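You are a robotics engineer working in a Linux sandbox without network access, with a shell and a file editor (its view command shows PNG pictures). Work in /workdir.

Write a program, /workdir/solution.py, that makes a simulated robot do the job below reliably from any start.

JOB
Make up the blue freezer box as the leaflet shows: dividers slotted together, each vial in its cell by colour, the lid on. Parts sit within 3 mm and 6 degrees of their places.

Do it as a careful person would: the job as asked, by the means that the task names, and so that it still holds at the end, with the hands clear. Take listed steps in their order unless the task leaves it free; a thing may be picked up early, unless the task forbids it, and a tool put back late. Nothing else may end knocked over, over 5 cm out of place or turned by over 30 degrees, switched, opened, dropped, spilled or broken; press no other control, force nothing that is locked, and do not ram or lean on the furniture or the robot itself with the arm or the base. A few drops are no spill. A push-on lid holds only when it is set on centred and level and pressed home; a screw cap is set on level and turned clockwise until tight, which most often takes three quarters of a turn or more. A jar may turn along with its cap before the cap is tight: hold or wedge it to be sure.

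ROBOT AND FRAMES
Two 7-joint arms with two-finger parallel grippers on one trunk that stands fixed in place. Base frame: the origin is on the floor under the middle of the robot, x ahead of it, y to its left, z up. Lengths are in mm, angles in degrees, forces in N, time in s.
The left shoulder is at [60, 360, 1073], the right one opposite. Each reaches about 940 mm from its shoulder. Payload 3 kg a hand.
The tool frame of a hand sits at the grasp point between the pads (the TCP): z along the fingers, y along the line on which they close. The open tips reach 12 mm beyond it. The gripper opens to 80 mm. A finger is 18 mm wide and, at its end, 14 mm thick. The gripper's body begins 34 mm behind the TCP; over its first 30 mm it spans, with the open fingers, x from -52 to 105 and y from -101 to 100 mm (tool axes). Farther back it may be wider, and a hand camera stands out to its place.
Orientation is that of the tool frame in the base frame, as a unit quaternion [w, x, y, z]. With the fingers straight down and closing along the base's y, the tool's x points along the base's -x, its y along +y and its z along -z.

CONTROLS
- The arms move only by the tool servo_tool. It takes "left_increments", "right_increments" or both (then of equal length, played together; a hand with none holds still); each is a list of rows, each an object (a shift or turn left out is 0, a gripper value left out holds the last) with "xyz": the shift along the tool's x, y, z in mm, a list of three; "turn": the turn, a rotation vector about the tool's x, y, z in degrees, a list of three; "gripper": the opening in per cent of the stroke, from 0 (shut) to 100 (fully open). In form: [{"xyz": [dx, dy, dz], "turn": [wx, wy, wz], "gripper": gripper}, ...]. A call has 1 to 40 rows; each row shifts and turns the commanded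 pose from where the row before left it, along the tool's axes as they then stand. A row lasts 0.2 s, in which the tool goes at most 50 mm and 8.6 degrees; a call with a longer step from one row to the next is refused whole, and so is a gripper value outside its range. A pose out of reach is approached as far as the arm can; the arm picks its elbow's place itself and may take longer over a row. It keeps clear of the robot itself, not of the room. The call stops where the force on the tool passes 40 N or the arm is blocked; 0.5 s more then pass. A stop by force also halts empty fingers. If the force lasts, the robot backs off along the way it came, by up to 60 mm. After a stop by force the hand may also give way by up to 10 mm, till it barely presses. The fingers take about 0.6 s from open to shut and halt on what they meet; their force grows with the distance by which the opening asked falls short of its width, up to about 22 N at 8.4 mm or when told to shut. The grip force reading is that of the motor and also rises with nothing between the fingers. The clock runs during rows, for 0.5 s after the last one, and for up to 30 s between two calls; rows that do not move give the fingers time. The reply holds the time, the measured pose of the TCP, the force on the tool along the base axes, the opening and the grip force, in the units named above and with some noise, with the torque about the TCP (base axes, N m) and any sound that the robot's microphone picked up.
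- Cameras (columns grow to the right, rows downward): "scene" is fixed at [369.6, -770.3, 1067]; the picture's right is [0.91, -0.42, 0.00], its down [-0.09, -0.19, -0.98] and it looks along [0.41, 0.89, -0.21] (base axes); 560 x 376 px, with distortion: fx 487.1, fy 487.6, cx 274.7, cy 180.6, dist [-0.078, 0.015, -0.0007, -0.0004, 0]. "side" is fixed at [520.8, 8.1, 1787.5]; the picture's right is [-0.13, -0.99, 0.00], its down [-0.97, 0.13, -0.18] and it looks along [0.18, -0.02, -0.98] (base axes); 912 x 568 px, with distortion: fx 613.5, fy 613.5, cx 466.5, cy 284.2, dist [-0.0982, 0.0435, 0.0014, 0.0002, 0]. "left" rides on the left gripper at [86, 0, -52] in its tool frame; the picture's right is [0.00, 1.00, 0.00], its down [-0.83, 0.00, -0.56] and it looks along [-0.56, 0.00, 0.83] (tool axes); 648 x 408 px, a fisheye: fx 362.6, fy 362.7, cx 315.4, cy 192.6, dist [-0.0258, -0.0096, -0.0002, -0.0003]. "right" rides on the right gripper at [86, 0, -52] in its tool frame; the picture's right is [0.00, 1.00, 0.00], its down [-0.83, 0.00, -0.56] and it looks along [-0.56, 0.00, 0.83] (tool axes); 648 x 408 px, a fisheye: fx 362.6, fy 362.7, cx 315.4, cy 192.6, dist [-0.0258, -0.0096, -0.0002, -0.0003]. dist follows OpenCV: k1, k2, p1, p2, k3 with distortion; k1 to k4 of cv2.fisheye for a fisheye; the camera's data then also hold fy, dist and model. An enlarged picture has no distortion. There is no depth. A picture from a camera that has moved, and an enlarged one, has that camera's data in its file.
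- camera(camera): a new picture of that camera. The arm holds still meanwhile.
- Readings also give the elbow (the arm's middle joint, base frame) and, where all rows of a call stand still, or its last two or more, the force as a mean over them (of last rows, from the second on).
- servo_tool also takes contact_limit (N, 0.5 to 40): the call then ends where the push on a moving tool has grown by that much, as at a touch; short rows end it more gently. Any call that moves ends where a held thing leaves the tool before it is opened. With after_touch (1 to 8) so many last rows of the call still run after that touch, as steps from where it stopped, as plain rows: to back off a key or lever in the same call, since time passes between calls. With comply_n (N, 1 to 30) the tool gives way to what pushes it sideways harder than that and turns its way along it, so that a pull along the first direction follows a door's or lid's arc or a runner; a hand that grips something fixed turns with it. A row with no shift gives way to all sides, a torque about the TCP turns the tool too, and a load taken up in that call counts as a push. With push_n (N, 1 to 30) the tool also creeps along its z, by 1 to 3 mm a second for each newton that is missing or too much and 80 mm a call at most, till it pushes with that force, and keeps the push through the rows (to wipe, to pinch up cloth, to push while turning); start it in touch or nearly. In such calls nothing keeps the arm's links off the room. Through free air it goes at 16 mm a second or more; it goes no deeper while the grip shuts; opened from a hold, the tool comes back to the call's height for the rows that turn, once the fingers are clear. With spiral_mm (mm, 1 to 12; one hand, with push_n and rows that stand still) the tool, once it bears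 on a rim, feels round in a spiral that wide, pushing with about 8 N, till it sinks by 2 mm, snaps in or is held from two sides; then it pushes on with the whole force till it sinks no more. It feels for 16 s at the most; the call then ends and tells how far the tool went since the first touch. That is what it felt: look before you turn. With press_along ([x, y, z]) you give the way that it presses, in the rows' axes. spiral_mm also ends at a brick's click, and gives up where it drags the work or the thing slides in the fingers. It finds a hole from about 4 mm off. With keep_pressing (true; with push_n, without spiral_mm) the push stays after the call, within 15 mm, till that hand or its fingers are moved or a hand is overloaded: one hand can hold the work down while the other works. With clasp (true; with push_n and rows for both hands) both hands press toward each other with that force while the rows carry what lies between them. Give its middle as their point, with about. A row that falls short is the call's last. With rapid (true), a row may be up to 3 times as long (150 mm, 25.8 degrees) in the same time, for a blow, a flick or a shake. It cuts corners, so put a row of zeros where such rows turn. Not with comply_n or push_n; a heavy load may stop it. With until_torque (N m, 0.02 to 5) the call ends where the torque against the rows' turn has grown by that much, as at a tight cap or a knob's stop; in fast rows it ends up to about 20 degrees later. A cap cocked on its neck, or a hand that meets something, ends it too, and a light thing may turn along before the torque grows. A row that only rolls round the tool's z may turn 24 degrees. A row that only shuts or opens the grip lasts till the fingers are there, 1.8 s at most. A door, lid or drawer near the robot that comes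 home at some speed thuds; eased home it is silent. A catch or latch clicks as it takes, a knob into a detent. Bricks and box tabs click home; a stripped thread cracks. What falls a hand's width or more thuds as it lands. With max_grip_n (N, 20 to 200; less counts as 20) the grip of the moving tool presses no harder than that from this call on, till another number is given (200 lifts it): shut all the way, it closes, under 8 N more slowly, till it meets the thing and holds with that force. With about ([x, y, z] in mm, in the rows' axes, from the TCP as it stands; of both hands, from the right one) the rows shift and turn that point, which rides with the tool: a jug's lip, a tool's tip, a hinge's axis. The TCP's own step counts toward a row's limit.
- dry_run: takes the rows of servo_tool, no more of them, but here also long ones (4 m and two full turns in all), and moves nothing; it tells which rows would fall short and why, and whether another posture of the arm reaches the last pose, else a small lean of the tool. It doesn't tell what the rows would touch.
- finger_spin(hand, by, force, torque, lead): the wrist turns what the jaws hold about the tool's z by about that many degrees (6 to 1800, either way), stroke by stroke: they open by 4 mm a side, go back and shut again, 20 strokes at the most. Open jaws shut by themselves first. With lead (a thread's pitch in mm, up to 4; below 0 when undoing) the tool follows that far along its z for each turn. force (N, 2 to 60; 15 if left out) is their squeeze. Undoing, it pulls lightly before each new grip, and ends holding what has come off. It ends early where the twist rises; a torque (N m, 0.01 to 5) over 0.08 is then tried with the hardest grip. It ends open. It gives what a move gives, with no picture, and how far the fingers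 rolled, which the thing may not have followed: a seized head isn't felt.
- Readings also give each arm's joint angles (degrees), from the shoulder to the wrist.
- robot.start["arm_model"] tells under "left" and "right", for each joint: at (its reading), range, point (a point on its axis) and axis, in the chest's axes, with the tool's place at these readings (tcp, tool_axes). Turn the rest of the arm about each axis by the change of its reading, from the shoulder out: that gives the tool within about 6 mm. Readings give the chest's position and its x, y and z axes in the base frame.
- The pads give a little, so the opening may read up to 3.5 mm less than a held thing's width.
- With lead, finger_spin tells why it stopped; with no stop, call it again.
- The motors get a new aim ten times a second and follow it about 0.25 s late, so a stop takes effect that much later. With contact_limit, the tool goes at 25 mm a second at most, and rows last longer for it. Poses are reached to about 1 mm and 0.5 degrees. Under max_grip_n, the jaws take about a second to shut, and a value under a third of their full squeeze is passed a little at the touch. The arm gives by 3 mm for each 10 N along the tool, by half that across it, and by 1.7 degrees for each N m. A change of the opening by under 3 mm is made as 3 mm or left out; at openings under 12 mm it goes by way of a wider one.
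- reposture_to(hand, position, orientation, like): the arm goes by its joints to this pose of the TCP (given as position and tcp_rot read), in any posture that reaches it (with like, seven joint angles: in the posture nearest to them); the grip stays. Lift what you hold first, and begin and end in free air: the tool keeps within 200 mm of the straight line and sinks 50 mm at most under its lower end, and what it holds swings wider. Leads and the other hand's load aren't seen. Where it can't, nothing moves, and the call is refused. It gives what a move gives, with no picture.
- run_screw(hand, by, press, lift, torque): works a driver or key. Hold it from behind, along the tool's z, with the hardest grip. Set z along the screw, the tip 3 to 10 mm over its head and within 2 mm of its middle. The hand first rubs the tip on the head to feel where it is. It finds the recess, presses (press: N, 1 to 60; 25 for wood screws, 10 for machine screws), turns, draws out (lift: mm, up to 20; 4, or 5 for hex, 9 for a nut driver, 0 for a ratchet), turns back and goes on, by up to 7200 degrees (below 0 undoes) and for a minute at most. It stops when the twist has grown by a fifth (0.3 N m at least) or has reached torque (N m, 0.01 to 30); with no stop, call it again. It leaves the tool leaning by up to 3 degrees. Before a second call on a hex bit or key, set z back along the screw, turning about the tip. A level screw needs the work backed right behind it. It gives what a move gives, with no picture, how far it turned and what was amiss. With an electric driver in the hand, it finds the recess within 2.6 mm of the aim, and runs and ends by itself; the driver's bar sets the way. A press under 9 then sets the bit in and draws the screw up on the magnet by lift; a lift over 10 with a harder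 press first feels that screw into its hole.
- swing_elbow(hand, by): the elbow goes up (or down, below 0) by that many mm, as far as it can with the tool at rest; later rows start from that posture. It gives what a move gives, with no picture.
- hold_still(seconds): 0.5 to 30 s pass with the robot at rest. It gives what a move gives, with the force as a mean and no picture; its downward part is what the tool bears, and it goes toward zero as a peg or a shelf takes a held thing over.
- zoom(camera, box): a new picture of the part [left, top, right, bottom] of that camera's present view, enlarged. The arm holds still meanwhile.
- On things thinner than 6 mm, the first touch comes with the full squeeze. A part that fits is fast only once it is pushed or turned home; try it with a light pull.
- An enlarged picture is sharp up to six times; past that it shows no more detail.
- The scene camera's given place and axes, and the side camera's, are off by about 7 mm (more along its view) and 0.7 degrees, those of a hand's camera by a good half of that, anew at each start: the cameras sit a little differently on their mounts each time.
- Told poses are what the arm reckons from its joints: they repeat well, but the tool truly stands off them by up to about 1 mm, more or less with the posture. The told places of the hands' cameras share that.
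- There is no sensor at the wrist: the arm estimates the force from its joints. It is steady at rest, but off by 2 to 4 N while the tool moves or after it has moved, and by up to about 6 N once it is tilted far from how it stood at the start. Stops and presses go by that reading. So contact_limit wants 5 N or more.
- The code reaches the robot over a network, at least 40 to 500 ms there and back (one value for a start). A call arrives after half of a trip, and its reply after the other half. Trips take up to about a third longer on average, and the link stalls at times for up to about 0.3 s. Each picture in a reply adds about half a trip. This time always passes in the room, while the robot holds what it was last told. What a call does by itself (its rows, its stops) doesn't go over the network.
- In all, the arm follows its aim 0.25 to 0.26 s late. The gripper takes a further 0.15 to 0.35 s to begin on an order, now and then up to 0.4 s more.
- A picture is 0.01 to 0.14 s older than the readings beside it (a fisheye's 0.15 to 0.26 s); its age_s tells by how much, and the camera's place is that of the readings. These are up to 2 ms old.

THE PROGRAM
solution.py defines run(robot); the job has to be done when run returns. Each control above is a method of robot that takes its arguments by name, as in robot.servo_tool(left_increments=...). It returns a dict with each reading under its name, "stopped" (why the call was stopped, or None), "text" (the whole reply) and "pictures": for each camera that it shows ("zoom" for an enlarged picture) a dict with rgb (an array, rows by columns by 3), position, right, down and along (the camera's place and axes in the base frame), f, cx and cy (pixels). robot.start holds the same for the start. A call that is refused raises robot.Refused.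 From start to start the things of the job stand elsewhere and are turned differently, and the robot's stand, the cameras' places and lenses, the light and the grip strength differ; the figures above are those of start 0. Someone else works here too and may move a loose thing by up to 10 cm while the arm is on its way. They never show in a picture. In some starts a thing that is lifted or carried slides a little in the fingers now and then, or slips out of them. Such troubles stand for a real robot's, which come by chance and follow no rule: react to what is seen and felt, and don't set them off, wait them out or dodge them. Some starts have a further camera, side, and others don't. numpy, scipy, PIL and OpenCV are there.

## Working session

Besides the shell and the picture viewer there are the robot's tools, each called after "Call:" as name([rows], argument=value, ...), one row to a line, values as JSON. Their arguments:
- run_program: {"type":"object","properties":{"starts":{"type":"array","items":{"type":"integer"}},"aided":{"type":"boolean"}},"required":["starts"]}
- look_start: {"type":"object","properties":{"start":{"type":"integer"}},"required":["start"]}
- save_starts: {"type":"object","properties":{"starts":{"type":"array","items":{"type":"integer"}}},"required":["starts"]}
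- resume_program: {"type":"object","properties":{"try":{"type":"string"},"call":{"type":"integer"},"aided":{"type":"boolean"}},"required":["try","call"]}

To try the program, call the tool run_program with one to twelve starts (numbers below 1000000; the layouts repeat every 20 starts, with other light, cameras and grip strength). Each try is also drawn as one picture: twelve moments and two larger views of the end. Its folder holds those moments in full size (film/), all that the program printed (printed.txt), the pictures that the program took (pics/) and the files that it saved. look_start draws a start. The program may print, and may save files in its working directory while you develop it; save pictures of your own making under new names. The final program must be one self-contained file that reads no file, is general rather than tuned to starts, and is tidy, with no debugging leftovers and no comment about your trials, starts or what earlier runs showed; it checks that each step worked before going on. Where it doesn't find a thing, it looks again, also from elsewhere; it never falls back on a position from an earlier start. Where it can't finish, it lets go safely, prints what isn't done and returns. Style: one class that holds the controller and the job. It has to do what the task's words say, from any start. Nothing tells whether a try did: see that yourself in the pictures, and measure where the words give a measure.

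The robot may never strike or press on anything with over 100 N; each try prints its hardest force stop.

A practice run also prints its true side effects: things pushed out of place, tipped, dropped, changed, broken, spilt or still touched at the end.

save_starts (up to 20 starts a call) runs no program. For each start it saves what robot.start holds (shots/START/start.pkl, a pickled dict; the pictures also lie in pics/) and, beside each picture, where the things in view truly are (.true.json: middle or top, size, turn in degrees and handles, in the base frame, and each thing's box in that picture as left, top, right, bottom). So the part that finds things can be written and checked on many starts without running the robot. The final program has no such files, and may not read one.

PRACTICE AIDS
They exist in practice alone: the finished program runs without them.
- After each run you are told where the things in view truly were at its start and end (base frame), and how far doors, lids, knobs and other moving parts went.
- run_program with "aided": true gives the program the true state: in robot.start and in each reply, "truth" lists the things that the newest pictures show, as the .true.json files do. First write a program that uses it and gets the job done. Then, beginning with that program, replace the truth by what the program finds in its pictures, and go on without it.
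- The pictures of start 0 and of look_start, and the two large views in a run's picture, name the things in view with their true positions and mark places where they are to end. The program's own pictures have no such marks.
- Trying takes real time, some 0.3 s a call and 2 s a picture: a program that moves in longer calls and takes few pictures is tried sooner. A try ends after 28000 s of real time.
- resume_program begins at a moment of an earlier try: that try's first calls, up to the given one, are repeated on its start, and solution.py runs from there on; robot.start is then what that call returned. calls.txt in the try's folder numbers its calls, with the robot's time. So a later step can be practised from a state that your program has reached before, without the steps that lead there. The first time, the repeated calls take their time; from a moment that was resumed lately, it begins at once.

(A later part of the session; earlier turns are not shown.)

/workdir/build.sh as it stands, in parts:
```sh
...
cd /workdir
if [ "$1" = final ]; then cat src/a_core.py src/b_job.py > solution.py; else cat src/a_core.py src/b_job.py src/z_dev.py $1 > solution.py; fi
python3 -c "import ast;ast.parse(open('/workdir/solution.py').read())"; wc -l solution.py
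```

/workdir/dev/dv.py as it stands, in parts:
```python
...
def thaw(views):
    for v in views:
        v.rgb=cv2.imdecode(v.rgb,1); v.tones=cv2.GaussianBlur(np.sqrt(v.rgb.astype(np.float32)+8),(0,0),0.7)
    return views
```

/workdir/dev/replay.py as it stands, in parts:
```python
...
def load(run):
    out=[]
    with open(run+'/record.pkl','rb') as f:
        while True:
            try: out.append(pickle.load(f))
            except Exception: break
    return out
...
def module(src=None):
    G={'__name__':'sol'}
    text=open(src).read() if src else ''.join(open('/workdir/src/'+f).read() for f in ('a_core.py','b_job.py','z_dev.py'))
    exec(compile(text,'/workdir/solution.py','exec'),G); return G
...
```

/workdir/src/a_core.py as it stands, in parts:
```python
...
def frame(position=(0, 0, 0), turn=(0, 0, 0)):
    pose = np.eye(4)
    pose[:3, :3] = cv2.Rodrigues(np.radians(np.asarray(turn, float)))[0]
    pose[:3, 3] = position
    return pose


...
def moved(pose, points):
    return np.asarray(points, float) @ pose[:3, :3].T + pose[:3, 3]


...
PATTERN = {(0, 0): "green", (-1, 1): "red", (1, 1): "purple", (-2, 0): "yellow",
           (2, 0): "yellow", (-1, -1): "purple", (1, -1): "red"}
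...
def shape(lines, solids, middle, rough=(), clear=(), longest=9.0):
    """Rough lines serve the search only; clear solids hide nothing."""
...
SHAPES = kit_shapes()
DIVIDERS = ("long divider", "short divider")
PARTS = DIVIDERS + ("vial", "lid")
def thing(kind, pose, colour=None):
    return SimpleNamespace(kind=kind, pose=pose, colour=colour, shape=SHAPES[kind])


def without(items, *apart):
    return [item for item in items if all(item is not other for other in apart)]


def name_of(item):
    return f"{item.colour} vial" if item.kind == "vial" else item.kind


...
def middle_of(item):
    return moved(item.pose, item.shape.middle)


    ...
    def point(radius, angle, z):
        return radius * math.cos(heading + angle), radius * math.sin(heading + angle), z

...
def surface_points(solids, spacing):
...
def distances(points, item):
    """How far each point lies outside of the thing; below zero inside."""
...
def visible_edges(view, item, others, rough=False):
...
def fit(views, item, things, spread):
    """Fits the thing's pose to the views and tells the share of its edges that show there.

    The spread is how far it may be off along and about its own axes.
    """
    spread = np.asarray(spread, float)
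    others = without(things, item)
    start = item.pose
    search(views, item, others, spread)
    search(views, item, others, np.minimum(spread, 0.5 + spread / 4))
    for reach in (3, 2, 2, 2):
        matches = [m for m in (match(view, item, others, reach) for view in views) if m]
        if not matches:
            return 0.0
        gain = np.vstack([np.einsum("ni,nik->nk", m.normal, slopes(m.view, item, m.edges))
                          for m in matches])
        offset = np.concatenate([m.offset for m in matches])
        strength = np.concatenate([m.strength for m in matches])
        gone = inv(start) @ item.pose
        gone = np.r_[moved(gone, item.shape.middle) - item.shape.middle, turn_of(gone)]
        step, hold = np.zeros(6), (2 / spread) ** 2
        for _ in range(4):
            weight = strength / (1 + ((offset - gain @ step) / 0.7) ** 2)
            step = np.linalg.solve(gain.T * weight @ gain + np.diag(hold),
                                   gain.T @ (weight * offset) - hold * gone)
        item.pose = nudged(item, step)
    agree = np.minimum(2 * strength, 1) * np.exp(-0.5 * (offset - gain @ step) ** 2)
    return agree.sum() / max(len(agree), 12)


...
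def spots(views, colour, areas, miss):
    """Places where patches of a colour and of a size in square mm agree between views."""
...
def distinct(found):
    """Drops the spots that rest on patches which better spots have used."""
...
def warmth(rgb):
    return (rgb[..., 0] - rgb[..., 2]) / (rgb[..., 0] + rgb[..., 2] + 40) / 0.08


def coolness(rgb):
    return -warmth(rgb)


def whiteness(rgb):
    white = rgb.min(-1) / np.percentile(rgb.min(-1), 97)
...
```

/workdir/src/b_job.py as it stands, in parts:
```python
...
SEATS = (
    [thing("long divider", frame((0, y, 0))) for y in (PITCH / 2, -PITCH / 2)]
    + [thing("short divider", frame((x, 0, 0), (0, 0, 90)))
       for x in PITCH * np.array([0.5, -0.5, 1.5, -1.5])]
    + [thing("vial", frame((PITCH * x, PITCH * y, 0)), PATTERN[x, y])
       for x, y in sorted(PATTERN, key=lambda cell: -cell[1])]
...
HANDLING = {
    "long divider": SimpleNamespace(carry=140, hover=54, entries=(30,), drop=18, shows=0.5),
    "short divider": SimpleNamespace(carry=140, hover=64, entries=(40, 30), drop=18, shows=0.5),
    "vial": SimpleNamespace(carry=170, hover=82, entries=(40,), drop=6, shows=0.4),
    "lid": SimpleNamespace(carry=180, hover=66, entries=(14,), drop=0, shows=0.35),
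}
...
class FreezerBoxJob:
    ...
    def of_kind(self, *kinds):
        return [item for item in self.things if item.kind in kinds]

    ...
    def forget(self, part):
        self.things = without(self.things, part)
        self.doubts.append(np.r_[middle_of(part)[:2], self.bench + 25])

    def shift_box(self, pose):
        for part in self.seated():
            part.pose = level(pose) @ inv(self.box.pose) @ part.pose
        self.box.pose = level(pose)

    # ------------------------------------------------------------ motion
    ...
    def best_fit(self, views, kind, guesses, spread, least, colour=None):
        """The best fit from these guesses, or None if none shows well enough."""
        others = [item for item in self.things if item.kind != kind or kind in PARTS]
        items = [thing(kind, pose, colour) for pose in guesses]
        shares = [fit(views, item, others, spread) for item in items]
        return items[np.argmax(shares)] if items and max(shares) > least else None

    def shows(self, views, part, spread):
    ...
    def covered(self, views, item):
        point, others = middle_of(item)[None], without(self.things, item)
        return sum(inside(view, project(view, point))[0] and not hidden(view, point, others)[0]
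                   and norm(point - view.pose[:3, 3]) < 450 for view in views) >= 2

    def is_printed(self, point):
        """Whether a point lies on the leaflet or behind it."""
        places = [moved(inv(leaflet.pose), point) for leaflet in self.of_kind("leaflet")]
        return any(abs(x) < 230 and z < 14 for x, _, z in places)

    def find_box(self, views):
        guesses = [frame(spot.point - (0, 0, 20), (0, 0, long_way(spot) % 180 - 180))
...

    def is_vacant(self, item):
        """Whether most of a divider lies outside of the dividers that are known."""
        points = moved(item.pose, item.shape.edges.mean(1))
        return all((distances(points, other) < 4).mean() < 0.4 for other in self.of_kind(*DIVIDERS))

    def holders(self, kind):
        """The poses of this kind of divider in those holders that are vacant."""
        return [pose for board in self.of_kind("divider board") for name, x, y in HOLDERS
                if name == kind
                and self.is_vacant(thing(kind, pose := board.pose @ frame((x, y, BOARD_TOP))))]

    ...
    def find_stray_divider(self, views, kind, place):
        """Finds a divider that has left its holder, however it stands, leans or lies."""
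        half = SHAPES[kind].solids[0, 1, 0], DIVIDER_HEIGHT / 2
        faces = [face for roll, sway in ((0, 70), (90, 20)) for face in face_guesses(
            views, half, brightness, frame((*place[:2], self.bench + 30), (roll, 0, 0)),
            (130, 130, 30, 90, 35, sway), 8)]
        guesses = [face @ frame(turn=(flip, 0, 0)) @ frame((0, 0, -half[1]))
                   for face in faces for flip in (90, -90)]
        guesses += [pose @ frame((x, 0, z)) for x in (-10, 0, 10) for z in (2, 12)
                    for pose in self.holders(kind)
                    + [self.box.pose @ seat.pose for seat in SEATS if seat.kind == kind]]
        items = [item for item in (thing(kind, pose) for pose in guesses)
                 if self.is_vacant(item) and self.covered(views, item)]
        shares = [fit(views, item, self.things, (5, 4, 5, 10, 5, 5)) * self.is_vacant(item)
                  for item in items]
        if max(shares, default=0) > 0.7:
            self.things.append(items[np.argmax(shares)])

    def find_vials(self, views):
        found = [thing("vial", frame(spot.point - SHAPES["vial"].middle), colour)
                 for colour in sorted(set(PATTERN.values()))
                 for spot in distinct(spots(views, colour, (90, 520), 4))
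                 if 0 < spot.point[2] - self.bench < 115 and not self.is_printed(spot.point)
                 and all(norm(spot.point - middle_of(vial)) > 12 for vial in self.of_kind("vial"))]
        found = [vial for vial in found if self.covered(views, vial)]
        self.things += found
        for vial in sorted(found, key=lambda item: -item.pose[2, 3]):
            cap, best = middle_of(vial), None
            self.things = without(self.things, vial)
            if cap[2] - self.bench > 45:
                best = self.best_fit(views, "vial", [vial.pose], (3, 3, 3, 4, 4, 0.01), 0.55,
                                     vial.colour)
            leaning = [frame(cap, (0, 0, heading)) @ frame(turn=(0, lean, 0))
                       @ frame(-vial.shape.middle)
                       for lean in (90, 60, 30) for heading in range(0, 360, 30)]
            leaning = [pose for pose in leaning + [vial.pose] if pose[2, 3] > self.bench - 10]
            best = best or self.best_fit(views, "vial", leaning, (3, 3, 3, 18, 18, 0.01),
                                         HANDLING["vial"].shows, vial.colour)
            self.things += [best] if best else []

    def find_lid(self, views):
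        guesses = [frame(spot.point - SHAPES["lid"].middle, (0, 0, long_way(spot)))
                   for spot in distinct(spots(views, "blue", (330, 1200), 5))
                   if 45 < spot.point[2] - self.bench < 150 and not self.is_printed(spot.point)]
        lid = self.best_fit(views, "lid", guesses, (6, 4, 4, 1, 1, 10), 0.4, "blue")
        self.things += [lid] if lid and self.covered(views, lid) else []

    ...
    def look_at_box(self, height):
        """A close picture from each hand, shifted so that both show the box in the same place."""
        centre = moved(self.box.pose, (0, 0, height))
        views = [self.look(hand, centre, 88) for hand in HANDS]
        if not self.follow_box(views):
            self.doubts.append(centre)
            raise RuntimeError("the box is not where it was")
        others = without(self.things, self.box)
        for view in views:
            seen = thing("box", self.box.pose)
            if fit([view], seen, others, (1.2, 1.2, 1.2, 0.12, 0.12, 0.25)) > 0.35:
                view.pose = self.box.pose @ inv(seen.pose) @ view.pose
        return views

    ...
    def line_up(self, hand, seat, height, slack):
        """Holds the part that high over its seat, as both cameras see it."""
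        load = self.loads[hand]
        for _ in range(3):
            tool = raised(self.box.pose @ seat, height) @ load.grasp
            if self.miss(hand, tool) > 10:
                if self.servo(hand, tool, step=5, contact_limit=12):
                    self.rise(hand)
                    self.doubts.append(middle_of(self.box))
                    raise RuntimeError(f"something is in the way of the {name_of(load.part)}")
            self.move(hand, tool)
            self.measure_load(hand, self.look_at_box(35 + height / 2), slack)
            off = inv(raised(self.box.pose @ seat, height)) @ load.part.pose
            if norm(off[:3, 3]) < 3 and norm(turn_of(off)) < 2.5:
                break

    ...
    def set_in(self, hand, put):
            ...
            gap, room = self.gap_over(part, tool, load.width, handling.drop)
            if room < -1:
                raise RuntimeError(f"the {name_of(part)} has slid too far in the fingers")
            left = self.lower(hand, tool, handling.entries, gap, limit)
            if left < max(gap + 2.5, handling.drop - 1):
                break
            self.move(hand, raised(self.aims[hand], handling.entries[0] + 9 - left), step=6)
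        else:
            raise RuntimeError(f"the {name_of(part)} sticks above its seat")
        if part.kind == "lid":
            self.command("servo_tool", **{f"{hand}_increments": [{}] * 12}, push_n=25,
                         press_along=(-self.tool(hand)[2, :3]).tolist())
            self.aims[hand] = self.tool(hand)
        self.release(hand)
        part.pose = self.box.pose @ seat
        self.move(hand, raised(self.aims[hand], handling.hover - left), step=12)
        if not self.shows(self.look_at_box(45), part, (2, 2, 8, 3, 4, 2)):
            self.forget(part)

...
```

```bash
cd /workdir && sed -n 346,374p src/a_core.py; cat dev/t26.py; cat dev/t33.py dev/t35.py; cat dev/dv.py | head -60; cat dev/replay.py
```

```text
                        tilt, width, 7 + abs(tilt) / 8, pinch=True)
               for x, z, turn, width in spans for flip in (0, 180)
               for tilt in (-24, -12, 0, 12, 24)])


def vial_grasps():
    """Round the cap from above, or from one side, so that the pads clear what it lies on."""
    cap = frame(SHAPES["vial"].middle)
    return ([grasp_at(cap, 7.5, tilt, 2 * CAP_RADIUS, 0) for tilt in range(-45, 46, 15)]
            + [grasp_at(frame((0, 0, z), (0, s * 90, 0)), 5.2, -s * tilt, 2 * radius, cost)
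               for z, radius, cost in ((cap[2, 3], CAP_RADIUS, 1), (35, VIAL_RADIUS, 2),
                                       (18, VIAL_RADIUS, 3))
               for s in (-1, 1) for tilt in (-15, 0, 15, 30, 37.5, 45, 52.5, 60)])


def lid_grasps():
    return [grasp_at(frame((0, 0, HANDLE_TOP), (0, 0, turn)), 12.5, tilt, width, cost)
            for turn, width, cost in ((0, 12, 0), (90, 44, 1)) for tilt in range(-60, 61, 15)]


def usable(kind, grasps):
    return sorted((grasp for grasp in grasps
                   if distances(moved(grasp.pose, PALM_POINTS), thing(kind, np.eye(4))).min() > 4),
                  key=lambda grasp: grasp.cost)


GRASPS = {kind: usable(kind, grasps) for kind, grasps in zip(
    PARTS, [*map(divider_grasps, DIVIDERS), vial_grasps(), lid_grasps()])}

"""stray divider finder on the drop data"""
from dv import *
import replay,io,contextlib
G=replay.module(); J=G['FreezerBoxJob']; k=0; Q=[]
def hook(views,item,things,q,caller): Q.append((q,item))
G['_LOG'].hook=hook
gone={}
for f in sorted(glob.glob('../runs/015_*/drop*.pkl')):
    d=pickle.load(open(f,'rb'))
    if 'divider' not in d['kind']: continue
    k+=1
    T=[t for t in d['truth'] if t['name']==d['kind'] and not (t['tilt']<3 and abs(t['centre'][2]-770)<1.5)]
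    if k%2!=int(sys.argv[1]): continue
    V=thaw(d['views']); job=J.__new__(J); job.things=[G['thing'](*t) for t in d['things']]; job.box=job.things[0]; job.bench=d['bench']; job.loads={}
    t0=time.time(); Q.clear(); n=len(job.things)
    with contextlib.redirect_stdout(io.StringIO()): job.find_stray_divider(V,d['kind'],d['where'])
    R=[]
    for q,it in sorted(Q,key=lambda r:-r[0]):
        c=moved(it.pose,(0,0,20)); job.things=job.things[:n]
        e=min([norm(c-t['centre']) for t in d['truth'] if 'divider' in t['name']]+[999])
        if job.is_vacant(it): R.append((q,e,c,it))
    good=[r for r in R if r[1]<4]; bad=[r for r in R if r[1]>=4]
    print(f[12:-4],d['kind'][:2],len(Q),'good',*[f'{r[0]:.2f} e{r[1]:.1f} {r[2].round()} {lean_of(r[3].pose):.0f}' for r in good[:1]],'| bad',*[f'{r[0]:.2f} e{r[1]:.0f} {r[2].round()} {lean_of(r[3].pose):.0f}' for r in bad[:1]],[(list(map(int,t['centre'])),t['tilt']) for t in T],f'{time.time()-t0:.0f}s',flush=True)
"""stray divider candidates with their features -> cache"""
from dv import *
import replay,io,contextlib
G=replay.module(); J=G['FreezerBoxJob']; k=0; out={}
files=sorted(glob.glob('../runs/015_*/drop*.pkl'))+sorted(glob.glob('../runs/016_*/stock*.pkl'))
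for f in files:
    d=pickle.load(open(f,'rb'))
    job=J.__new__(J); job.things=[G['thing'](*t) for t in d['things']]; job.box=job.things[0]; job.bench=d['bench']; job.loads={}
    kinds=[d['kind']] if 'kind' in d else [x for x in DIVIDERS if job.is_missing(x)]
    if not kinds or kinds[0] not in DIVIDERS: continue
    kind=kinds[0]; k+=1
    if k%2!=int(sys.argv[1]): continue
    V=thaw(d['views']); place=d['where']; half=SHAPES[kind].solids[0,1,0],20
    C=[]
    for tag,feat,roll,sway in (('flat',brightness,0,70),('up',brightness,90,20),('cool',coolness,90,20)):
        for r,face in enumerate(face_guesses(V,half,feat,frame((*place[:2],job.bench+30),(roll,0,0)),(130,130,30,90,35,sway),8)):
            C+=[(tag,r,face@frame(turn=(flip,0,0))@frame((0,0,-20))) for flip in (90,-90)]
    C+=[('hold',0,pose@frame((x,0,z))) for x in (-10,0,10) for z in (2,12) for pose in job.holders(kind)]
    C+=[('seat',0,job.box.pose@s.pose@frame((x,0,z))) for x in (-10,0,10) for z in (2,12) for s in G['SEATS'] if s.kind==kind]
    R=[]
    for tag,r,pose in C:
        it=thing(kind,pose)
        if job.is_vacant(it) and job.covered(V,it):
            q=fit(V,it,job.things,(5,4,5,10,5,5))
            if q>0.55 and job.is_vacant(it): R.append((tag,r,q,it.pose))
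    out[f]=(kind,R)
    pickle.dump(out,open(f'/tmp/cand{sys.argv[1]}.pkl','wb'))
print('done',len(out))
from dv import *
C={**pickle.load(open('/tmp/cand0.pkl','rb')),**pickle.load(open('/tmp/cand1.pkl','rb'))}
def plain(V,it,things):
    half=it.shape.solids[0,1,0]; tabs=PITCH*np.arange(-(half//PITCH),half//PITCH+1)
    P=moved(it.pose,[(x,0,z) for x in tabs for z in (8,20,32)]); out=[]
    for v in V:
        way=v.pose[:3,3]-P.mean(0); side=way@it.pose[:3,1]/norm(way)
        if abs(side)<0.25: continue
        keep=inside(v,project(v,P))&~hidden(v,P,things)
        if keep.any():
            g=np.array([(a,0,b) for a in(-5,0,5) for b in (-4,0,4)])@it.pose[:3,:3].T
            t=sample(v.tones,project(v,P[keep][:,None]+g)).mean(-1)
            out+=list(t.std(1))
    return np.mean(out) if out else -1
rows=[]
for f,(kind,R) in sorted(C.items()):
    d=pickle.load(open(f,'rb')); V=thaw(d['views']); things=[thing(*t) for t in d['things']]
    T=[t for t in d['truth'] if 'divider' in t['name'] and 'board' not in t['name']]
    best={}
    for tag,r,q,pose in R:
        it=thing(kind,pose); c=moved(pose,(0,0,20))
        e=min([norm(c-t['centre']) for t in T if t['name']==kind]+[999]); eo=min([norm(c-t['centre']) for t in T if t['name']!=kind]+[999])
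        lab='good' if e<4 else 'near' if e<30 else 'other' if eo<30 else 'bad'
        if q>best.get(lab,(0,))[0]: best[lab]=(q,tag,r,it,e)
    line=f[12:-4].replace('start','').replace('drop','d').replace('stock','s')+' '+kind[0]
    for lab in('good','near','bad'):
        if lab in best and (lab=='good' or best[lab][0]>0.66):
            q,tag,r,it,e=best[lab]; n=sum(len(visible_edges(v,it,things)) for v in V)/len(it.shape.edges)
            low=moved(it.pose,it.shape.corners)[:,2].min()-d['bench']
            line+=f' | {lab} {q:.2f} {tag}{r} e{e:.0f} n{n:.1f} low{low:.0f} p{plain(V,it,things):.2f}'
    print(line)
import sys,json,glob,pickle,time,os
sys.path.insert(0,'/workdir/dev');sys.path.insert(0,'/workdir/src')
from a_core import *
from mont import mont
np.set_printoptions(precision=2,suppress=True,linewidth=170)
def truth(s):
    T={}
    for f in glob.glob(f'/workdir/shots/{s%20}/pics/*.true.json'):
        for t in json.load(open(f))['things']: T[(t['name'],tuple(t['centre']))]=t
    return list(T.values())
def overlay(view,items,things=(),z=1,crop=False):
    im=(255*(view.rgb/255.)**0.65).astype(np.uint8)[...,::-1].copy()
    im=cv2.resize(im,None,fx=z,fy=z,interpolation=cv2.INTER_CUBIC); allp=[]
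    for it in items:
        m=match(view,it,[o for o in things if o is not it],2)
        if m is None: continue
        e=moved(it.pose,m.edges); a=(project(view,e[:,0]*.8+e[:,1]*.2)+.5)*z-.5; b=(project(view,e[:,0]*.2+e[:,1]*.8)+.5)*z-.5
        allp.append(a)
        for i in range(len(a)):
            ok=m.strength[i]>0.3 and abs(m.offset[i])<1
            cv2.line(im,tuple((a[i]*16).astype(int)),tuple((b[i]*16).astype(int)),(0,255,0) if ok else (255,0,255),1,cv2.LINE_AA,4)
    if crop and allp:
        p=np.vstack(allp); lo=np.maximum(p.min(0)-25,0).astype(int); hi=(p.max(0)+25).astype(int); im=im[lo[1]:hi[1],lo[0]:hi[0]]
    return im
def thaw(views):
    for v in views:
        v.rgb=cv2.imdecode(v.rgb,1); v.tones=cv2.GaussianBlur(np.sqrt(v.rgb.astype(np.float32)+8),(0,0),0.7)
    return views
"""python3 dev/replay.py RUN [first last [filter]] : replays a run's record through src/, drawing fits between those calls"""
import sys,pickle,glob,os,numpy as np,cv2
sys.path.insert(0,'/workdir/dev')
def load(run):
    out=[]
    with open(run+'/record.pkl','rb') as f:
        while True:
            try: out.append(pickle.load(f))
            except Exception: break
    return out
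class Done(BaseException): pass
class Replay:
    replay=True
    class Refused(Exception): pass
    def __init__(s,run,last=10**9):
        s.rec=load(run); s.start=s.rec[0][2]; s.i=0; s.last=last; s.n=0
        for p in s.start['pictures'].values(): p['rgb']=cv2.imdecode(p['rgb'],1)
        s.pics=[f for f in sorted(glob.glob(run+'/pics/*.png'),key=lambda f:int(os.path.basename(f).split('_')[0])) if not os.path.basename(f).startswith('000')]
    def __getattr__(s,name):
        def call(**a):
            s.i+=1
            if s.i>=len(s.rec) or s.n>=s.last: raise Done()
            n,b,r=s.rec[s.i]
            if n=='refused': raise s.Refused(r['text'])
            if n!=name: print('DIVERGED at',s.i,name,'recorded',n); raise Done()
            s.n+=1
            for p in r['pictures'].values(): p['rgb']=cv2.imread(s.pics.pop(0))[...,::-1].copy()
            return r
        return call
def module(src=None):
    G={'__name__':'sol'}
    text=open(src).read() if src else ''.join(open('/workdir/src/'+f).read() for f in ('a_core.py','b_job.py','z_dev.py'))
    exec(compile(text,'/workdir/solution.py','exec'),G); return G
def overlay(G,view,it,things,z=2,crop=True,text=''):
    im=(255*(view.rgb/255.)**0.7).astype(np.uint8)[...,::-1].copy()
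    m=G['match'](view,it,[o for o in things if o is not it],2)
    P=G['project'](view,G['moved'](it.pose,it.shape.corners))
    lo=np.maximum(P.min(0)-30,0).astype(int); hi=np.minimum(P.max(0)+30,view.size).astype(int)
    if not crop or (hi-lo).min()<20: lo=np.zeros(2,int); hi=view.size
    z=480/(hi-lo).max()
    im=cv2.resize(im[lo[1]:hi[1],lo[0]:hi[0]],None,fx=z,fy=z,interpolation=cv2.INTER_CUBIC)
    if m is not None:
        e=G['moved'](it.pose,m.edges); a=(G['project'](view,e[:,0]*.75+e[:,1]*.25)-lo+.5)*z-.5; b=(G['project'](view,e[:,0]*.25+e[:,1]*.75)-lo+.5)*z-.5
        for i in range(len(a)):
            ok=m.strength[i]>0.3 and abs(m.offset[i])<1
            cv2.line(im,tuple((a[i]*16).astype(int)),tuple((b[i]*16).astype(int)),(0,255,0) if ok else (255,0,255),1,cv2.LINE_AA,4)
    cv2.putText(im,text,(3,14),0,.45,(0,255,255),1,cv2.LINE_AA)
    return im
if __name__=='__main__':
    from mont import mont
    import re,io,contextlib
    run=glob.glob('/workdir/runs/'+sys.argv[1]+'*')[0]
    first,last=(int(sys.argv[2]),int(sys.argv[3])) if len(sys.argv)>3 else (0,10**9)
    pat=sys.argv[4] if len(sys.argv)>4 else '.'
    G=module(run+'/solution.py' if os.environ.get('OLD') else None); ims=[]
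    def hook(views,item,things,q,caller):
        n=G['_LOG'].calls
        if first<=n<=last and re.search(pat,caller+' '+item.kind) and len(ims)<36:
            for v in views: ims.append(overlay(G,v,item,things,crop=not os.environ.get('FULL'),text=f'{n} {caller} {item.kind} {q:.2f}'))
    G['_LOG'].hook=hook
    buf=io.StringIO()
    try:
        with contextlib.redirect_stdout(buf): G['run'](Replay(run,last))
    except Done: pass
    on=first==0
    for l in buf.getvalue().split('\n'):
        m=re.match(r'\s+\[(\d+)\]',l)
        if m: on=int(m.group(1))>=first
        if on and not os.environ.get('QUIET') or 'DIVERGED' in l: print(l)
    if ims:
        c=int(os.environ.get('COLS',4)); mont(ims[:c*8],c,'/tmp/m.png')
```

```bash
cd /workdir && ls -la /tmp/cand*.pkl; ls runs/016_start49; grep -n "fit find_vials" runs/016_start49/log.txt | awk '{print $1,$2,$5,$6,$8,$10,$11,$12,$13,$14,$15,$16,$17}' | sort -k5,5r | head -24; grep -n -E "^(Trying|Giving|INJECT)|UNKNOWN" runs/016_start49/log.txt
```

```text
-rw-r--r-- 1 agent agent 77073 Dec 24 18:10 /tmp/cand0.pkl
-rw-r--r-- 1 agent agent 67444 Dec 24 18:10 /tmp/cand1.pkl
calls.txt
film
film.png
log.txt
pics
printed.txt
record.pkl
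solution.py
stock302.pkl
stock327.pkl
68: [72] purple vial q=0.82 [ 630.89 -182.57 739.35] yaw -0.0 lean 0.2
86: [72] green vial q=0.81 [ 596.46 -325.38 747.91] yaw 159.3 lean 89.2
87: [72] green vial q=0.81 [ 596.8 -325.24 748.17] yaw 175.7 lean 89.7
88: [72] green vial q=0.80 [ 596.69 -325.13 748.41] yaw -176.7 lean 89.9
67: [72] red vial q=0.78 [ 634.57 -218.52 749.44] yaw -0.0 lean 2.0
65: [72] purple vial q=0.76 [ 633.56 -300.68 749.77] yaw 0.0 lean 1.7
66: [72] yellow vial q=0.76 [ 634.43 -259.23 749.48] yaw 0.0 lean 2.3
63: [72] yellow vial q=0.75 [ 670.66 -322.48 749.62] yaw 0.0 lean 2.2
64: [72] red vial q=0.75 [ 672.43 -279.59 749.37] yaw -0.0 lean 1.5
69: [72] yellow vial q=0.63 [ 534.49 -321.63 748.61] yaw 1.4 lean 89.8
80: [72] yellow vial q=0.57 [ 528.43 -320.98 747.41] yaw -17.2 lean 87.8
70: [72] yellow vial q=0.56 [ 528.21 -322.27 748.19] yaw 18.4 lean 89.1
82: [72] green vial q=0.54 [ 487.99 -331.91 752.43] yaw -160.4 lean 94.5
81: [72] green vial q=0.51 [ 486.41 -322.71 757.7 ] yaw -179.7 lean
75: [72] yellow vial q=0.50 [ 643.96 -327.29 738.5 ] yaw 178.8 lean
76: [72] yellow vial q=0.48 [ 628.52 -291.52 733.14] yaw -147.2 lean 71.3
78: [72] yellow vial q=0.47 [ 590.29 -268.09 751.11] yaw 89.1 lean 91.8
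74: [72] yellow vial q=0.44 [ 631.22 -355.57 741.64] yaw 148.3 lean 80.6
77: [72] yellow vial q=0.40 [ 605.41 -273.23 741.41] yaw -115.2 lean 82.7
72: [72] yellow vial q=0.39 [ 590.37 -378.55 750.2 ] yaw -89.1 lean
73: [72] yellow vial q=0.39 [ 621.66 -359.17 750.63] yaw -34.5 lean 90.3
83: [72] green vial q=0.36 [ 498.72 -354.45 763.06] yaw -130.5 lean 104.5
79: [72] yellow vial q=0.35 [ 576.64 -268.18 747.51] yaw -70.8 lean 88.2
85: [72] green vial q=0.35 [ 588.69 -353.61 749.27] yaw -42.5 lean 91.4
320:INJECT short divider
321:Trying again: the short divider slipped from the fingers.
342:   [302] UNKNOWN short divider at (718.0, -17.0, 782.0) tilt 0 off 22
353:Trying again: the fingers did not get hold of the short divider.
497:Giving up: no way to bring a green vial to its seat.
```

```bash
cd /workdir && python3 - <<'EOF'
import re
a=open('src/a_core.py').read(); b=open('src/b_job.py').read()
def rep(s,old,new):
    assert s.count(old)==1,(s.count(old),old)
    return s.replace(old,new)
a=rep(a,'''def coolness(rgb):
    return -warmth(rgb)


''','')
a=rep(a,'''    return SimpleNamespace(kind=kind, pose=pose, colour=colour, shape=SHAPES[kind])
''','''    """Its share is how much of its edges showed when it was last fitted to pictures."""
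    return SimpleNamespace(kind=kind, pose=pose, colour=colour, shape=SHAPES[kind], share=0.0)
''')
a=rep(a,'''    return agree.sum() / max(len(agree), 12)
''','''    item.share = agree.sum() / max(len(agree), 12)
    return item.share
''')
b=rep(b,'''        items = [thing(kind, pose, colour) for pose in guesses]
        shares = [fit(views, item, others, spread) for item in items]
        return items[np.argmax(shares)] if items and max(shares) > least else None
''','''        items = [thing(kind, pose, colour) for pose in guesses]
        return max((item for item in items if fit(views, item, others, spread) > least),
                   key=lambda item: item.share, default=None)
''')
b=rep(b,'''    def is_vacant(self, item):
        """Whether most of a divider lies outside of the dividers that are known."""
        points = moved(item.pose, item.shape.edges.mean(1))
        return all((distances(points, other) < 4).mean() < 0.4 for other in self.of_kind(*DIVIDERS))
''','''    def has_room(self, part):
        """Whether a part would be over the bench, and mostly outside of the known things."""
        points = moved(part.pose, surface_points(part.shape.solids * (1, 0, 1), 8))
        return points[:, 2].min() > self.bench - 5 and all(
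            (distances(points, other) < (4 if other.kind in PARTS else -3)).mean() < 0.4
            for other in self.things)
''')
b=b.replace('self.is_vacant(','self.has_room(')
old=b[b.index("        guesses += [pose @ frame((x, 0, z)) for x in (-10"):b.index("    def find_vials")]
b=rep(b,old,'''        homes = self.holders(kind) + [self.box.pose @ s.pose for s in SEATS if s.kind == kind]
        guesses += [pose @ frame((x, 0, z)) for x in (-10, 0, 10) for z in (2, 12)
                    for pose in homes if norm((pose[:3, 3] - place)[:2]) < 130]
        best, least = None, 0.74
        for item in (thing(kind, pose) for pose in guesses):
            if self.has_room(item) and self.covered(views, item):
                fit(views, item, self.things, (5, 4, 5, 10, 5, 5))
                seen = sum(len(visible_edges(view, item, self.things)) for view in views)
                rank = item.share + 0.03 * seen / len(item.shape.edges)
                if rank > least and self.has_room(item):
                    best, least = item, rank
        self.things += [best] if best else []

''')
old=b[b.index("    def find_vials"):b.index("    def find_lid")]
b=rep(b,old,'''    def fit_vial(self, views, cap):
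        """The vial that a cap belongs to, whether it stands, leans or lies; or None."""
        middle = middle_of(cap)
        leaning = [frame(middle, (0, 0, heading)) @ frame(turn=(0, lean, 0))
                   @ frame(-cap.shape.middle)
                   for lean in (90, 60, 30) for heading in range(0, 360, 30)]
        guesses = [pose for pose in [cap.pose] + leaning if pose[2, 3] > self.bench - 10]
        standing = guesses[:1] if middle[2] - self.bench > 45 else []
        return (self.best_fit(views, "vial", standing, (3, 3, 3, 4, 4, 0.01), 0.55, cap.colour)
                or self.best_fit(views, "vial", guesses, (3, 3, 3, 18, 18, 0.01),
                                 HANDLING["vial"].shows, cap.colour))

    def find_vials(self, views):
        caps = [thing("vial", frame(spot.point - SHAPES["vial"].middle), colour)
                for colour in sorted(set(PATTERN.values()))
                for spot in distinct(spots(views, colour, (90, 520), 4))
                if 0 < spot.point[2] - self.bench < 115 and not self.is_printed(spot.point)
                and all(norm(spot.point - middle_of(vial)) > 12 for vial in self.of_kind("vial"))]
        caps = [cap for cap in caps if self.covered(views, cap)]
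        known, found = self.things, []
        for cap in sorted(caps, key=lambda item: -item.pose[2, 3]):
            caps = without(caps, cap)
            self.things = known + found + caps
            found += filter(None, [self.fit_vial(views, cap)])
        self.things = known
        for vial in sorted(found, key=lambda item: -item.share):
            if all(distances(middle_of(vial)[None], other) > 0 for other in self.of_kind("vial")):
                self.things.append(vial)

''')
b=rep(b,'''        """Whether a point lies on the leaflet or behind it."""
        places = [moved(inv(leaflet.pose), point) for leaflet in self.of_kind("leaflet")]
        return any(abs(x) < 230 and z < 14 for x, _, z in places)
''','''        """Whether a point lies on the leaflet or behind it."""
        places = [moved(inv(leaflet.pose), point) for leaflet in self.of_kind("leaflet")]
        return any(abs(x) < 230 and z < (14 if point[2] > self.bench + 25 else 3)
                   for x, _, z in places)
''')
b=rep(b,'''        self.things = without(self.things, part)
        self.doubts.append(np.r_[middle_of(part)[:2], self.bench + 25])
''','''        self.things = without(self.things, part)
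        self.doubt(middle_of(part))

    def doubt(self, point):
        """Notes a place on the bench that has to be looked at before the work goes on."""
        if all(norm((point - place)[:2]) > 40 for place in self.doubts):
            self.doubts.append(np.r_[point[:2], self.bench + 25])
''')
b=rep(b,"            self.doubts.append(centre)\n","            self.doubt(centre)\n")
b=rep(b,"                    self.doubts.append(middle_of(self.box))\n","                    self.doubt(middle_of(self.box))\n")
b=rep(b,'''        else:
            raise RuntimeError(f"the {name_of(part)} sticks above its seat")
''','''        else:
            self.doubt(middle_of(self.box))
            raise RuntimeError(f"the {name_of(part)} sticks above its seat")
''')
open('src/a_core.py','w').write(a); open('src/b_job.py','w').write(b)
EOF
cat > dev/t36.py <<'EOF'
"""ranking of cached stray candidates"""
from dv import *
import replay
G=replay.module(); J=G['FreezerBoxJob']
C={**pickle.load(open('/tmp/cand0.pkl','rb')),**pickle.load(open('/tmp/cand1.pkl','rb'))}
for f,(kind,R) in sorted(C.items()):
    d=pickle.load(open(f,'rb')); V=thaw(d['views']); 
    job=J.__new__(J); job.things=[G['thing'](*t) for t in d['things']]; job.box=job.things[0]; job.bench=d['bench']; job.loads={}
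    T=[t for t in d['truth'] if 'divider' in t['name'] and 'board' not in t['name']]
    best={}
    for tag,r,q,pose in R:
        if tag=='cool': continue
        it=thing(kind,pose); c=moved(pose,(0,0,20))
        if tag in('hold','seat') and norm((c-d['where'])[:2])>135: continue
        e=min([norm(c-t['centre']) for t in T if t['name']==kind]+[999]); eo=min([norm(c-t['centre']) for t in T if t['name']!=kind]+[999])
        lab='good' if e<4 else 'near' if e<30 else 'other' if eo<30 else 'bad'
        n=sum(len(visible_edges(v,it,job.things)) for v in V)/len(it.shape.edges)
        if not job.has_room(it): lab='X'+lab
        s=q+0.03*n
        if s>best.get(lab,(0,))[0]: best[lab]=(s,tag,n,e)
    line=f[12:-4].replace('start','').replace('drop','d').replace('stock','s')+' '+kind[0]
    for lab in('good','Xgood','near','other','bad'):
        if lab in best and ('good' in lab or best[lab][0]>0.68):
            s,tag,n,e=best[lab]; line+=f' | {lab} {s:.2f} {tag} e{e:.0f} n{n:.1f}'
    print(line)
EOF
cd dev && python3 t36.py
```

```text
20/d0 l | good 0.90 flat e0 n2.9 | near 0.75 flat e22 n3.0
20/d1 s | good 0.89 hold e1 n1.4 | near 0.77 up e4 n1.9
20/d2 l | good 0.91 flat e1 n3.0 | Xgood 0.81 flat e1 n3.0
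20/d3 s | good 0.95 flat e0 n2.8 | near 0.83 hold e6 n1.8 | other 0.90 flat e117 n2.9
21/d0 l | good 0.91 up e1 n2.8
21/d1 s | good 0.91 up e1 n1.9
21/d2 l | good 0.84 flat e1 n2.6
21/d3 s | good 0.93 flat e1 n2.7
22/d0 l | good 0.89 up e1 n2.8 | near 0.78 up e21 n2.5
22/d1 s | near 0.90 flat e26 n3.0 | other 0.87 flat e44 n2.7
22/d2 l | good 0.95 flat e1 n2.9 | near 0.86 flat e24 n2.4
22/d3 s | good 0.94 flat e2 n2.8 | near 0.87 flat e26 n3.0 | other 0.91 flat e140 n2.9
25/d0 l | good 0.92 flat e2 n2.7
25/d1 s | good 0.94 up e2 n2.8 | Xgood 0.64 up e2 n2.8 | other 0.88 flat e90 n2.8
25/d2 l | good 0.90 flat e2 n2.4
25/d3 s | good 0.96 flat e2 n2.6 | near 0.77 flat e22 n2.8
26/d0 l | good 0.87 hold e1 n1.9 | near 0.81 hold e5 n1.9
26/d1 s | good 0.90 flat e1 n3.0
26/d2 l | good 0.89 up e2 n2.9 | near 0.71 flat e22 n2.9
26/d3 s | good 0.90 up e1 n3.0 | Xgood 0.64 up e3 n2.7 | other 0.84 up e152 n3.0
27/d0 l | good 0.83 up e1 n2.9
27/d1 s | other 0.75 flat e49 n2.7
27/d2 l | good 0.94 flat e0 n2.6 | near 0.70 flat e22 n2.5
27/d3 s | good 0.95 flat e1 n3.0 | other 0.92 flat e56 n2.4
31/d0 l | good 0.90 flat e2 n2.7
31/d1 s | other 0.85 flat e70 n2.7
31/d2 s | good 0.83 flat e3 n2.8 | other 0.83 flat e74 n2.9
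32/d0 s | good 0.79 hold e2 n1.4 | near 0.74 hold e7 n2.2 | other 0.80 flat e34 n1.6
32/d1 s | good 0.88 flat e3 n2.6
35/d0 l | good 0.85 flat e2 n2.3
35/d1 s | good 0.90 hold e1 n2.3 | near 0.80 up e4 n2.8 | other 0.81 flat e77 n2.8
35/d2 l | good 0.90 up e2 n2.7 | Xgood 0.70 flat e3 n2.2
35/d3 s | good 0.92 flat e2 n2.7 | near 0.75 up e12 n1.1 | other 0.87 flat e88 n3.0
41/s133 l | good 0.91 seat e1 n2.2 | near 0.74 seat e12 n2.5
41/s277 s | good 0.98 flat e1 n2.3
41/s302 s | good 0.99 flat e1 n2.2 | bad 0.69 hold e141 n1.3
42/s101 l | good 0.93 flat e2 n2.8 | near 0.68 flat e25 n2.6
42/s211 s | good 0.98 flat e2 n3.0
44/s101 l | good 0.90 flat e1 n2.8 | Xgood 0.78 up e2 n2.4 | near 0.78 flat e23 n2.8
44/s211 s | good 0.92 flat e2 n2.3 | Xgood 0.68 up e3 n2.5 | near 0.68 up e9 n2.5 | other 0.68 up e108 n0.9
44/s302 s | good 0.83 hold e2 n1.7 | near 0.80 hold e8 n1.9 | bad 0.81 flat e112 n1.2
44/s411 s | good 0.93 flat e1 n2.7 | near 0.79 up e6 n2.3
45/s105 l | good 0.86 flat e0 n2.6
46/s133 l | good 0.82 up e2 n2.8 | near 0.69 up e14 n2.5
46/s264 s | good 0.90 hold e1 n1.7 | near 0.85 hold e6 n1.8
47/s271 s | good 0.72 seat e2 n1.0 | near 0.72 seat e5 n1.2
49/s302 s | good 0.86 seat e1 n1.5 | near 0.77 seat e5 n1.4
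49/s327 s
50/s101 l | good 0.88 up e2 n2.7
51/s102 l | good 0.83 flat e1 n2.6
54/s277 s | good 0.86 hold e2 n1.4 | near 0.75 hold e10 n2.1
54/s354 s | bad 0.69 hold e69 n1.5
54/s98 l | good 0.86 hold e2 n1.9 | near 0.75 hold e6 n2.0 | bad 0.77 flat e115 n0.9
```

```bash
cd /workdir && for f in runs/0{11,12,13,14,15,16}_*/log.txt; do awk -v f=$f '/^INJECT/{inj=NR} /slipped from/{ if (NR-inj>3 || inj==0) print f, NR, $0, "|", prev} {prev=$0}' $f; done | cut -c1-230; ls runs | cut -c1-3 | uniq -c | tr '\n' ' '
```

```text
runs/014_start3/log.txt 700 Trying again: the lid slipped from the fingers. |    [677] t=906.5 servo right [816.9, -50.1, 920.9] w 0.0 F [-0.7, 0.0, -0.3]  
runs/015_start31/log.txt 130 failed long divider RuntimeError('the long divider slipped from the fingers') |    [129] t=176.9 servo left [809.7, 366.9, 868.9] w 0.0 F [0.1, -0.1, 0.9]  stopped in row 4 (left hand): the held thing 
runs/016_start41/log.txt 307 Trying again: the short divider slipped from the fingers. |    [262] t=445.1 servo left [615.2, 181.5, 881.4] w 0.0 F [-0.3, 0.3, -0.9]  stopped in row 10 (left hand): the held thing left the tool; the
      1 002       1 003       1 004       1 005       1 006       1 007       1 008       1 009       1 010       1 011      12 012       1 013       4 014      12 015      12 016 awk: fatal: cannot open file `runs/011_*/log.txt' for reading: No such file or directory
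awk: fatal: cannot open file `runs/012_*/log.txt' for reading: No such file or directory
awk: fatal: cannot open file `runs/013_*/log.txt' for reading: No such file or directory
```

```bash
cd /workdir && ls dev; ls dev/data | head -70 | tr '\n' ' '; grep -l "calibration" dev/*.py
```

```text
base.py
cal16.npy
col.py
ctx.sh
data
drop0.pkl
drop1.pkl
drop2.pkl
drop3.pkl
drop4.pkl
dv.py
exp_drop.py
g1.py
g2.py
g3.py
g4.py
g5.py
inject.py
m1.png
m2.png
m3.png
mont.py
plan_all.py
replay.py
state.py
summ.py
summ2.py
t1.py
t10.py
t11.py
t12.py
t13.py
t14.py
t15.py
t16.py
t17.py
t18.py
t19.py
t2.py
t20.py
t21.py
t22.py
t23.py
t24.py
t25.py
t26.py
t27.py
t28.py
t29.py
t3.py
t30.py
t31.py
t32.py
t33.py
t34.py
t35.py
t36.py
t4.py
t5.py
t6.py
t7.py
t8.py
t9.py
vis.py
cal_014_start10.pkl cal_014_start18.pkl cal_014_start3.pkl cal_014_start4.pkl cal_015_start20.pkl cal_015_start21.pkl cal_015_start22.pkl cal_015_start25.pkl cal_015_start26.pkl cal_015_start27.pkl cal_015_start29.pkl cal_015_start31.pkl cal_015_start32.pkl cal_015_start34.pkl cal_015_start35.pkl cal_015_start37.pkl cal_016_start40.pkl cal_016_start41.pkl cal_016_start42.pkl cal_016_start44.pkl cal_016_start45.pkl cal_016_start46.pkl cal_016_start47.pkl cal_016_start49.pkl cal_016_start50.pkl cal_016_start51.pkl cal_016_start54.pkl cal_016_start58.pkl stock_014_start10.pkl stock_014_start18.pkl stock_014_start3.pkl stock_014_start4.pkl stock_015_start20.pkl stock_015_start21.pkl stock_015_start22.pkl stock_015_start25.pkl stock_015_start26.pkl stock_015_start27.pkl stock_015_start29.pkl stock_015_start31.pkl stock_015_start32.pkl stock_015_start34.pkl stock_015_start35.pkl stock_015_start37.pkl dev/t27.py
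dev/t30.py
dev/t31.py
```

```bash
cd /workdir && cat dev/t31.py; sed -n 690,730p runs/014_start3/log.txt | cut -c1-200
```

```text
from dv import *
D={**pickle.load(open('/tmp/rel0.pkl','rb')),**pickle.load(open('/tmp/rel1.pkl','rb'))}
E=[];O=[];t0=time.time()
for run in sorted({k[0] for k in D}):
    S={h:[(SimpleNamespace(camera=c,told=t,pose=t),t@rel) for q,c,t,rel in D[run,i][0]] for i,h in enumerate(HANDS)}
    b,m,o=calibration(S,D[run,0][1]); c=D[run,0][2]
    E.append(np.r_[b[:3,3]-(*c[:2],762),yaw_of(b)+90]); O+=list(o.values())
E=np.array(E); print(E.mean(0),E.std(0),np.abs(E-E.mean(0)).max(0),np.std(O,0),np.abs(O).max(0),time.time()-t0); print(E[:,2])
   [668] t=892.4 repos right [850.2, -280.7, 930.7] w 53.5 F [-0.7, 2.0, -0.6]  
   [669] t=893.8 servo right [849.9, -280.3, 861.5] w 53.5 F [-1.5, -0.5, 0.3]  
   [671] fit pick blue lid n=1 q=0.64 at [ 848.8  -279.98  748.82] yaw -90.2 lean 0.7 d [-1.37 -1.02  0.15] [-1.34  0.15 -0.07]
   [672] t=896.2 servo right [849.7, -279.2, 836.5] w 53.5 F [-0.6, 0.4, 0.0]  
   [673] t=898.4 servo right [849.1, -279.1, 817.0] w 53.5 F [-0.7, -0.6, 1.0] {'contact_limit': 10} 
   [674] t=900.3 servo right [849.1, -279.0, 817.0] w 43.4 F [-0.7, -0.7, 1.1]  
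   [675] t=901.9 servo right [849.2, -279.1, 846.7] w 43.4 F [0.0, 0.4, -2.0]  
   [676] t=903.5 servo right [848.9, -279.0, 921.1] w 33.3 F [0.5, 0.2, -0.5]  stopped in row 4 (right hand): the held thing left the tool; the commanded pose is now the measured one
Trying again: the right hand was stopped on its way.
   [677] t=906.5 servo right [816.9, -50.1, 920.9] w 0.0 F [-0.7, 0.0, -0.3]  
Trying again: the lid slipped from the fingers.
   [678] t=908.1 servo right [817.1, -50.4, 920.4] w 80.1 F [-0.1, 0.6, -0.6]  
   [679] t=911.6 repos right [822.4, -178.2, 970.4] w 80.1 F [-1.0, 0.5, -1.5]  
   [682] t=915.5 repos right [747.4, -78.7, 996.5] w 80.1 F [-0.5, -0.6, -1.6]  
   [685] t=918.6 repos right [691.3, -21.4, 970.5] w 80.1 F [0.7, -0.5, 0.1]  
   [688] t=921.6 repos right [730.0, 44.9, 970.6] w 80.1 F [0.4, 0.2, -0.6]  
   [690] fit take_stock  divider board n=4 q=0.69 at [781.97 195.69 739.71] yaw -73.8 lean 0.1 d [-0.93  0.37 -0.13] [ 0.    0.01 -0.05]
   [690] fit take_stock  vial board n=4 q=0.79 at [ 797.66 -280.75  738.8 ] yaw -89.9 lean 0.0 d [-0.09 -0.07 -0.01] [ 0.   -0.02  0.03]
   [690] fit find_lid blue lid n=4 q=0.75 at [ 834.82 -282.85  749.6 ] yaw 82.6 lean 0.5 d [-0.99 -0.13 -1.16] [-0.4   0.35 -1.63]
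   [691] t=925.4 servo right [731.1, 45.2, 970.8] w 54.0 F [-0.8, 0.1, -2.1]  
   [692] t=927.8 repos right [834.0, -282.7, 930.7] w 54.0 F [0.0, 1.5, -0.4]  
   [693] t=929.2 servo right [833.9, -282.1, 862.5] w 54.0 F [-0.8, 0.0, -0.4]  
   [695] fit pick blue lid n=1 q=0.58 at [ 833.27 -281.41  749.36] yaw -97.4 lean 0.6 d [-1.11 -0.7  -0.23] [-1.    0.12  0.08]
   [696] t=931.5 servo right [833.8, -280.7, 837.9] w 54.0 F [-0.2, 0.7, 0.7]  
   [697] t=933.7 servo right [833.7, -280.7, 817.8] w 54.0 F [-0.2, 0.3, 0.6] {'contact_limit': 10} 
   [698] t=935.6 servo right [833.7, -280.8, 818.0] w 43.4 F [0.0, 0.3, 0.5]  
   [699] t=937.4 servo right [833.7, -280.9, 847.1] w 43.4 F [-0.5, 1.4, -2.1]  
   [700] t=938.8 servo right [833.4, -281.1, 920.3] w 43.4 F [0.1, 0.1, -2.2]  
   [701] t=941.8 servo right [817.5, -50.1, 919.6] w 43.4 F [-0.6, -0.5, -2.0]  
   [702] t=942.6 servo right [817.7, -49.8, 911.5] w 43.4 F [-0.4, -0.3, -0.9]  
   [703] t=945.1 repos left [694.2, 97.3, 955.9] w 79.5 F [0.0, 1.4, -1.3]  
   [706] fit look_at_box  box n=2 q=0.58 at [818.93 -50.4  761.52] yaw -89.8 lean 0.0 d [ 0.3   1.26 -0.03] [-0.    0.    0.04]
   [706] fit look_at_box  box n=1 q=0.93 at [819.14 -50.67 761.27] yaw -89.8 lean 0.0 d [ 0.27  0.22 -0.25] [-0.01 -0.   -0.  ]
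   [706] fit look_at_box  box n=1 q=0.72 at [818.09 -50.19 760.98] yaw -89.8 lean 0.0 d [-0.22 -0.84 -0.54] [ 0.    0.   -0.01]
   [706] fit measure_load blue lid n=2 q=0.57 at [818.16 -47.89 844.07] yaw -89.3 lean 0.7 d [-1.59 -0.22  0.46] [0.15 0.7  0.47]
   [707] t=948.4 servo right [819.3, -52.0, 868.2] w 43.4 F [-0.4, 0.0, -1.0]  
   [710] fit look_at_box  box n=2 q=0.65 at [818.79 -50.24 761.63] yaw -89.8 lean 0.0 d [-0.16 -0.13  0.1 ] [-0.    0.    0.02]
   [710] fit look_at_box  box n=1 q=0.88 at [819.03 -50.49 761.38] yaw -89.8 lean 0.0 d [ 0.25  0.23 -0.24] [-0.    0.   -0.02]
   [710] fit look_at_box  box n=1 q=0.67 at [817.7  -50.1  761.47] yaw -89.7 lean 0.0 d [-0.15 -1.09 -0.15] [ 0.   -0.01  0.06]
   [710] fit measure_load blue lid n=2 q=0.60 at [819.45 -50.16 800.96] yaw -89.8 lean 0.4 d [-0.26  0.09  0.1 ] [-0.26  0.12 -0.02]
   [711] t=951.3 servo right [818.7, -51.7, 864.9] w 43.4 F [-0.7, 0.6, 0.1] {'contact_limit': 10} 
```

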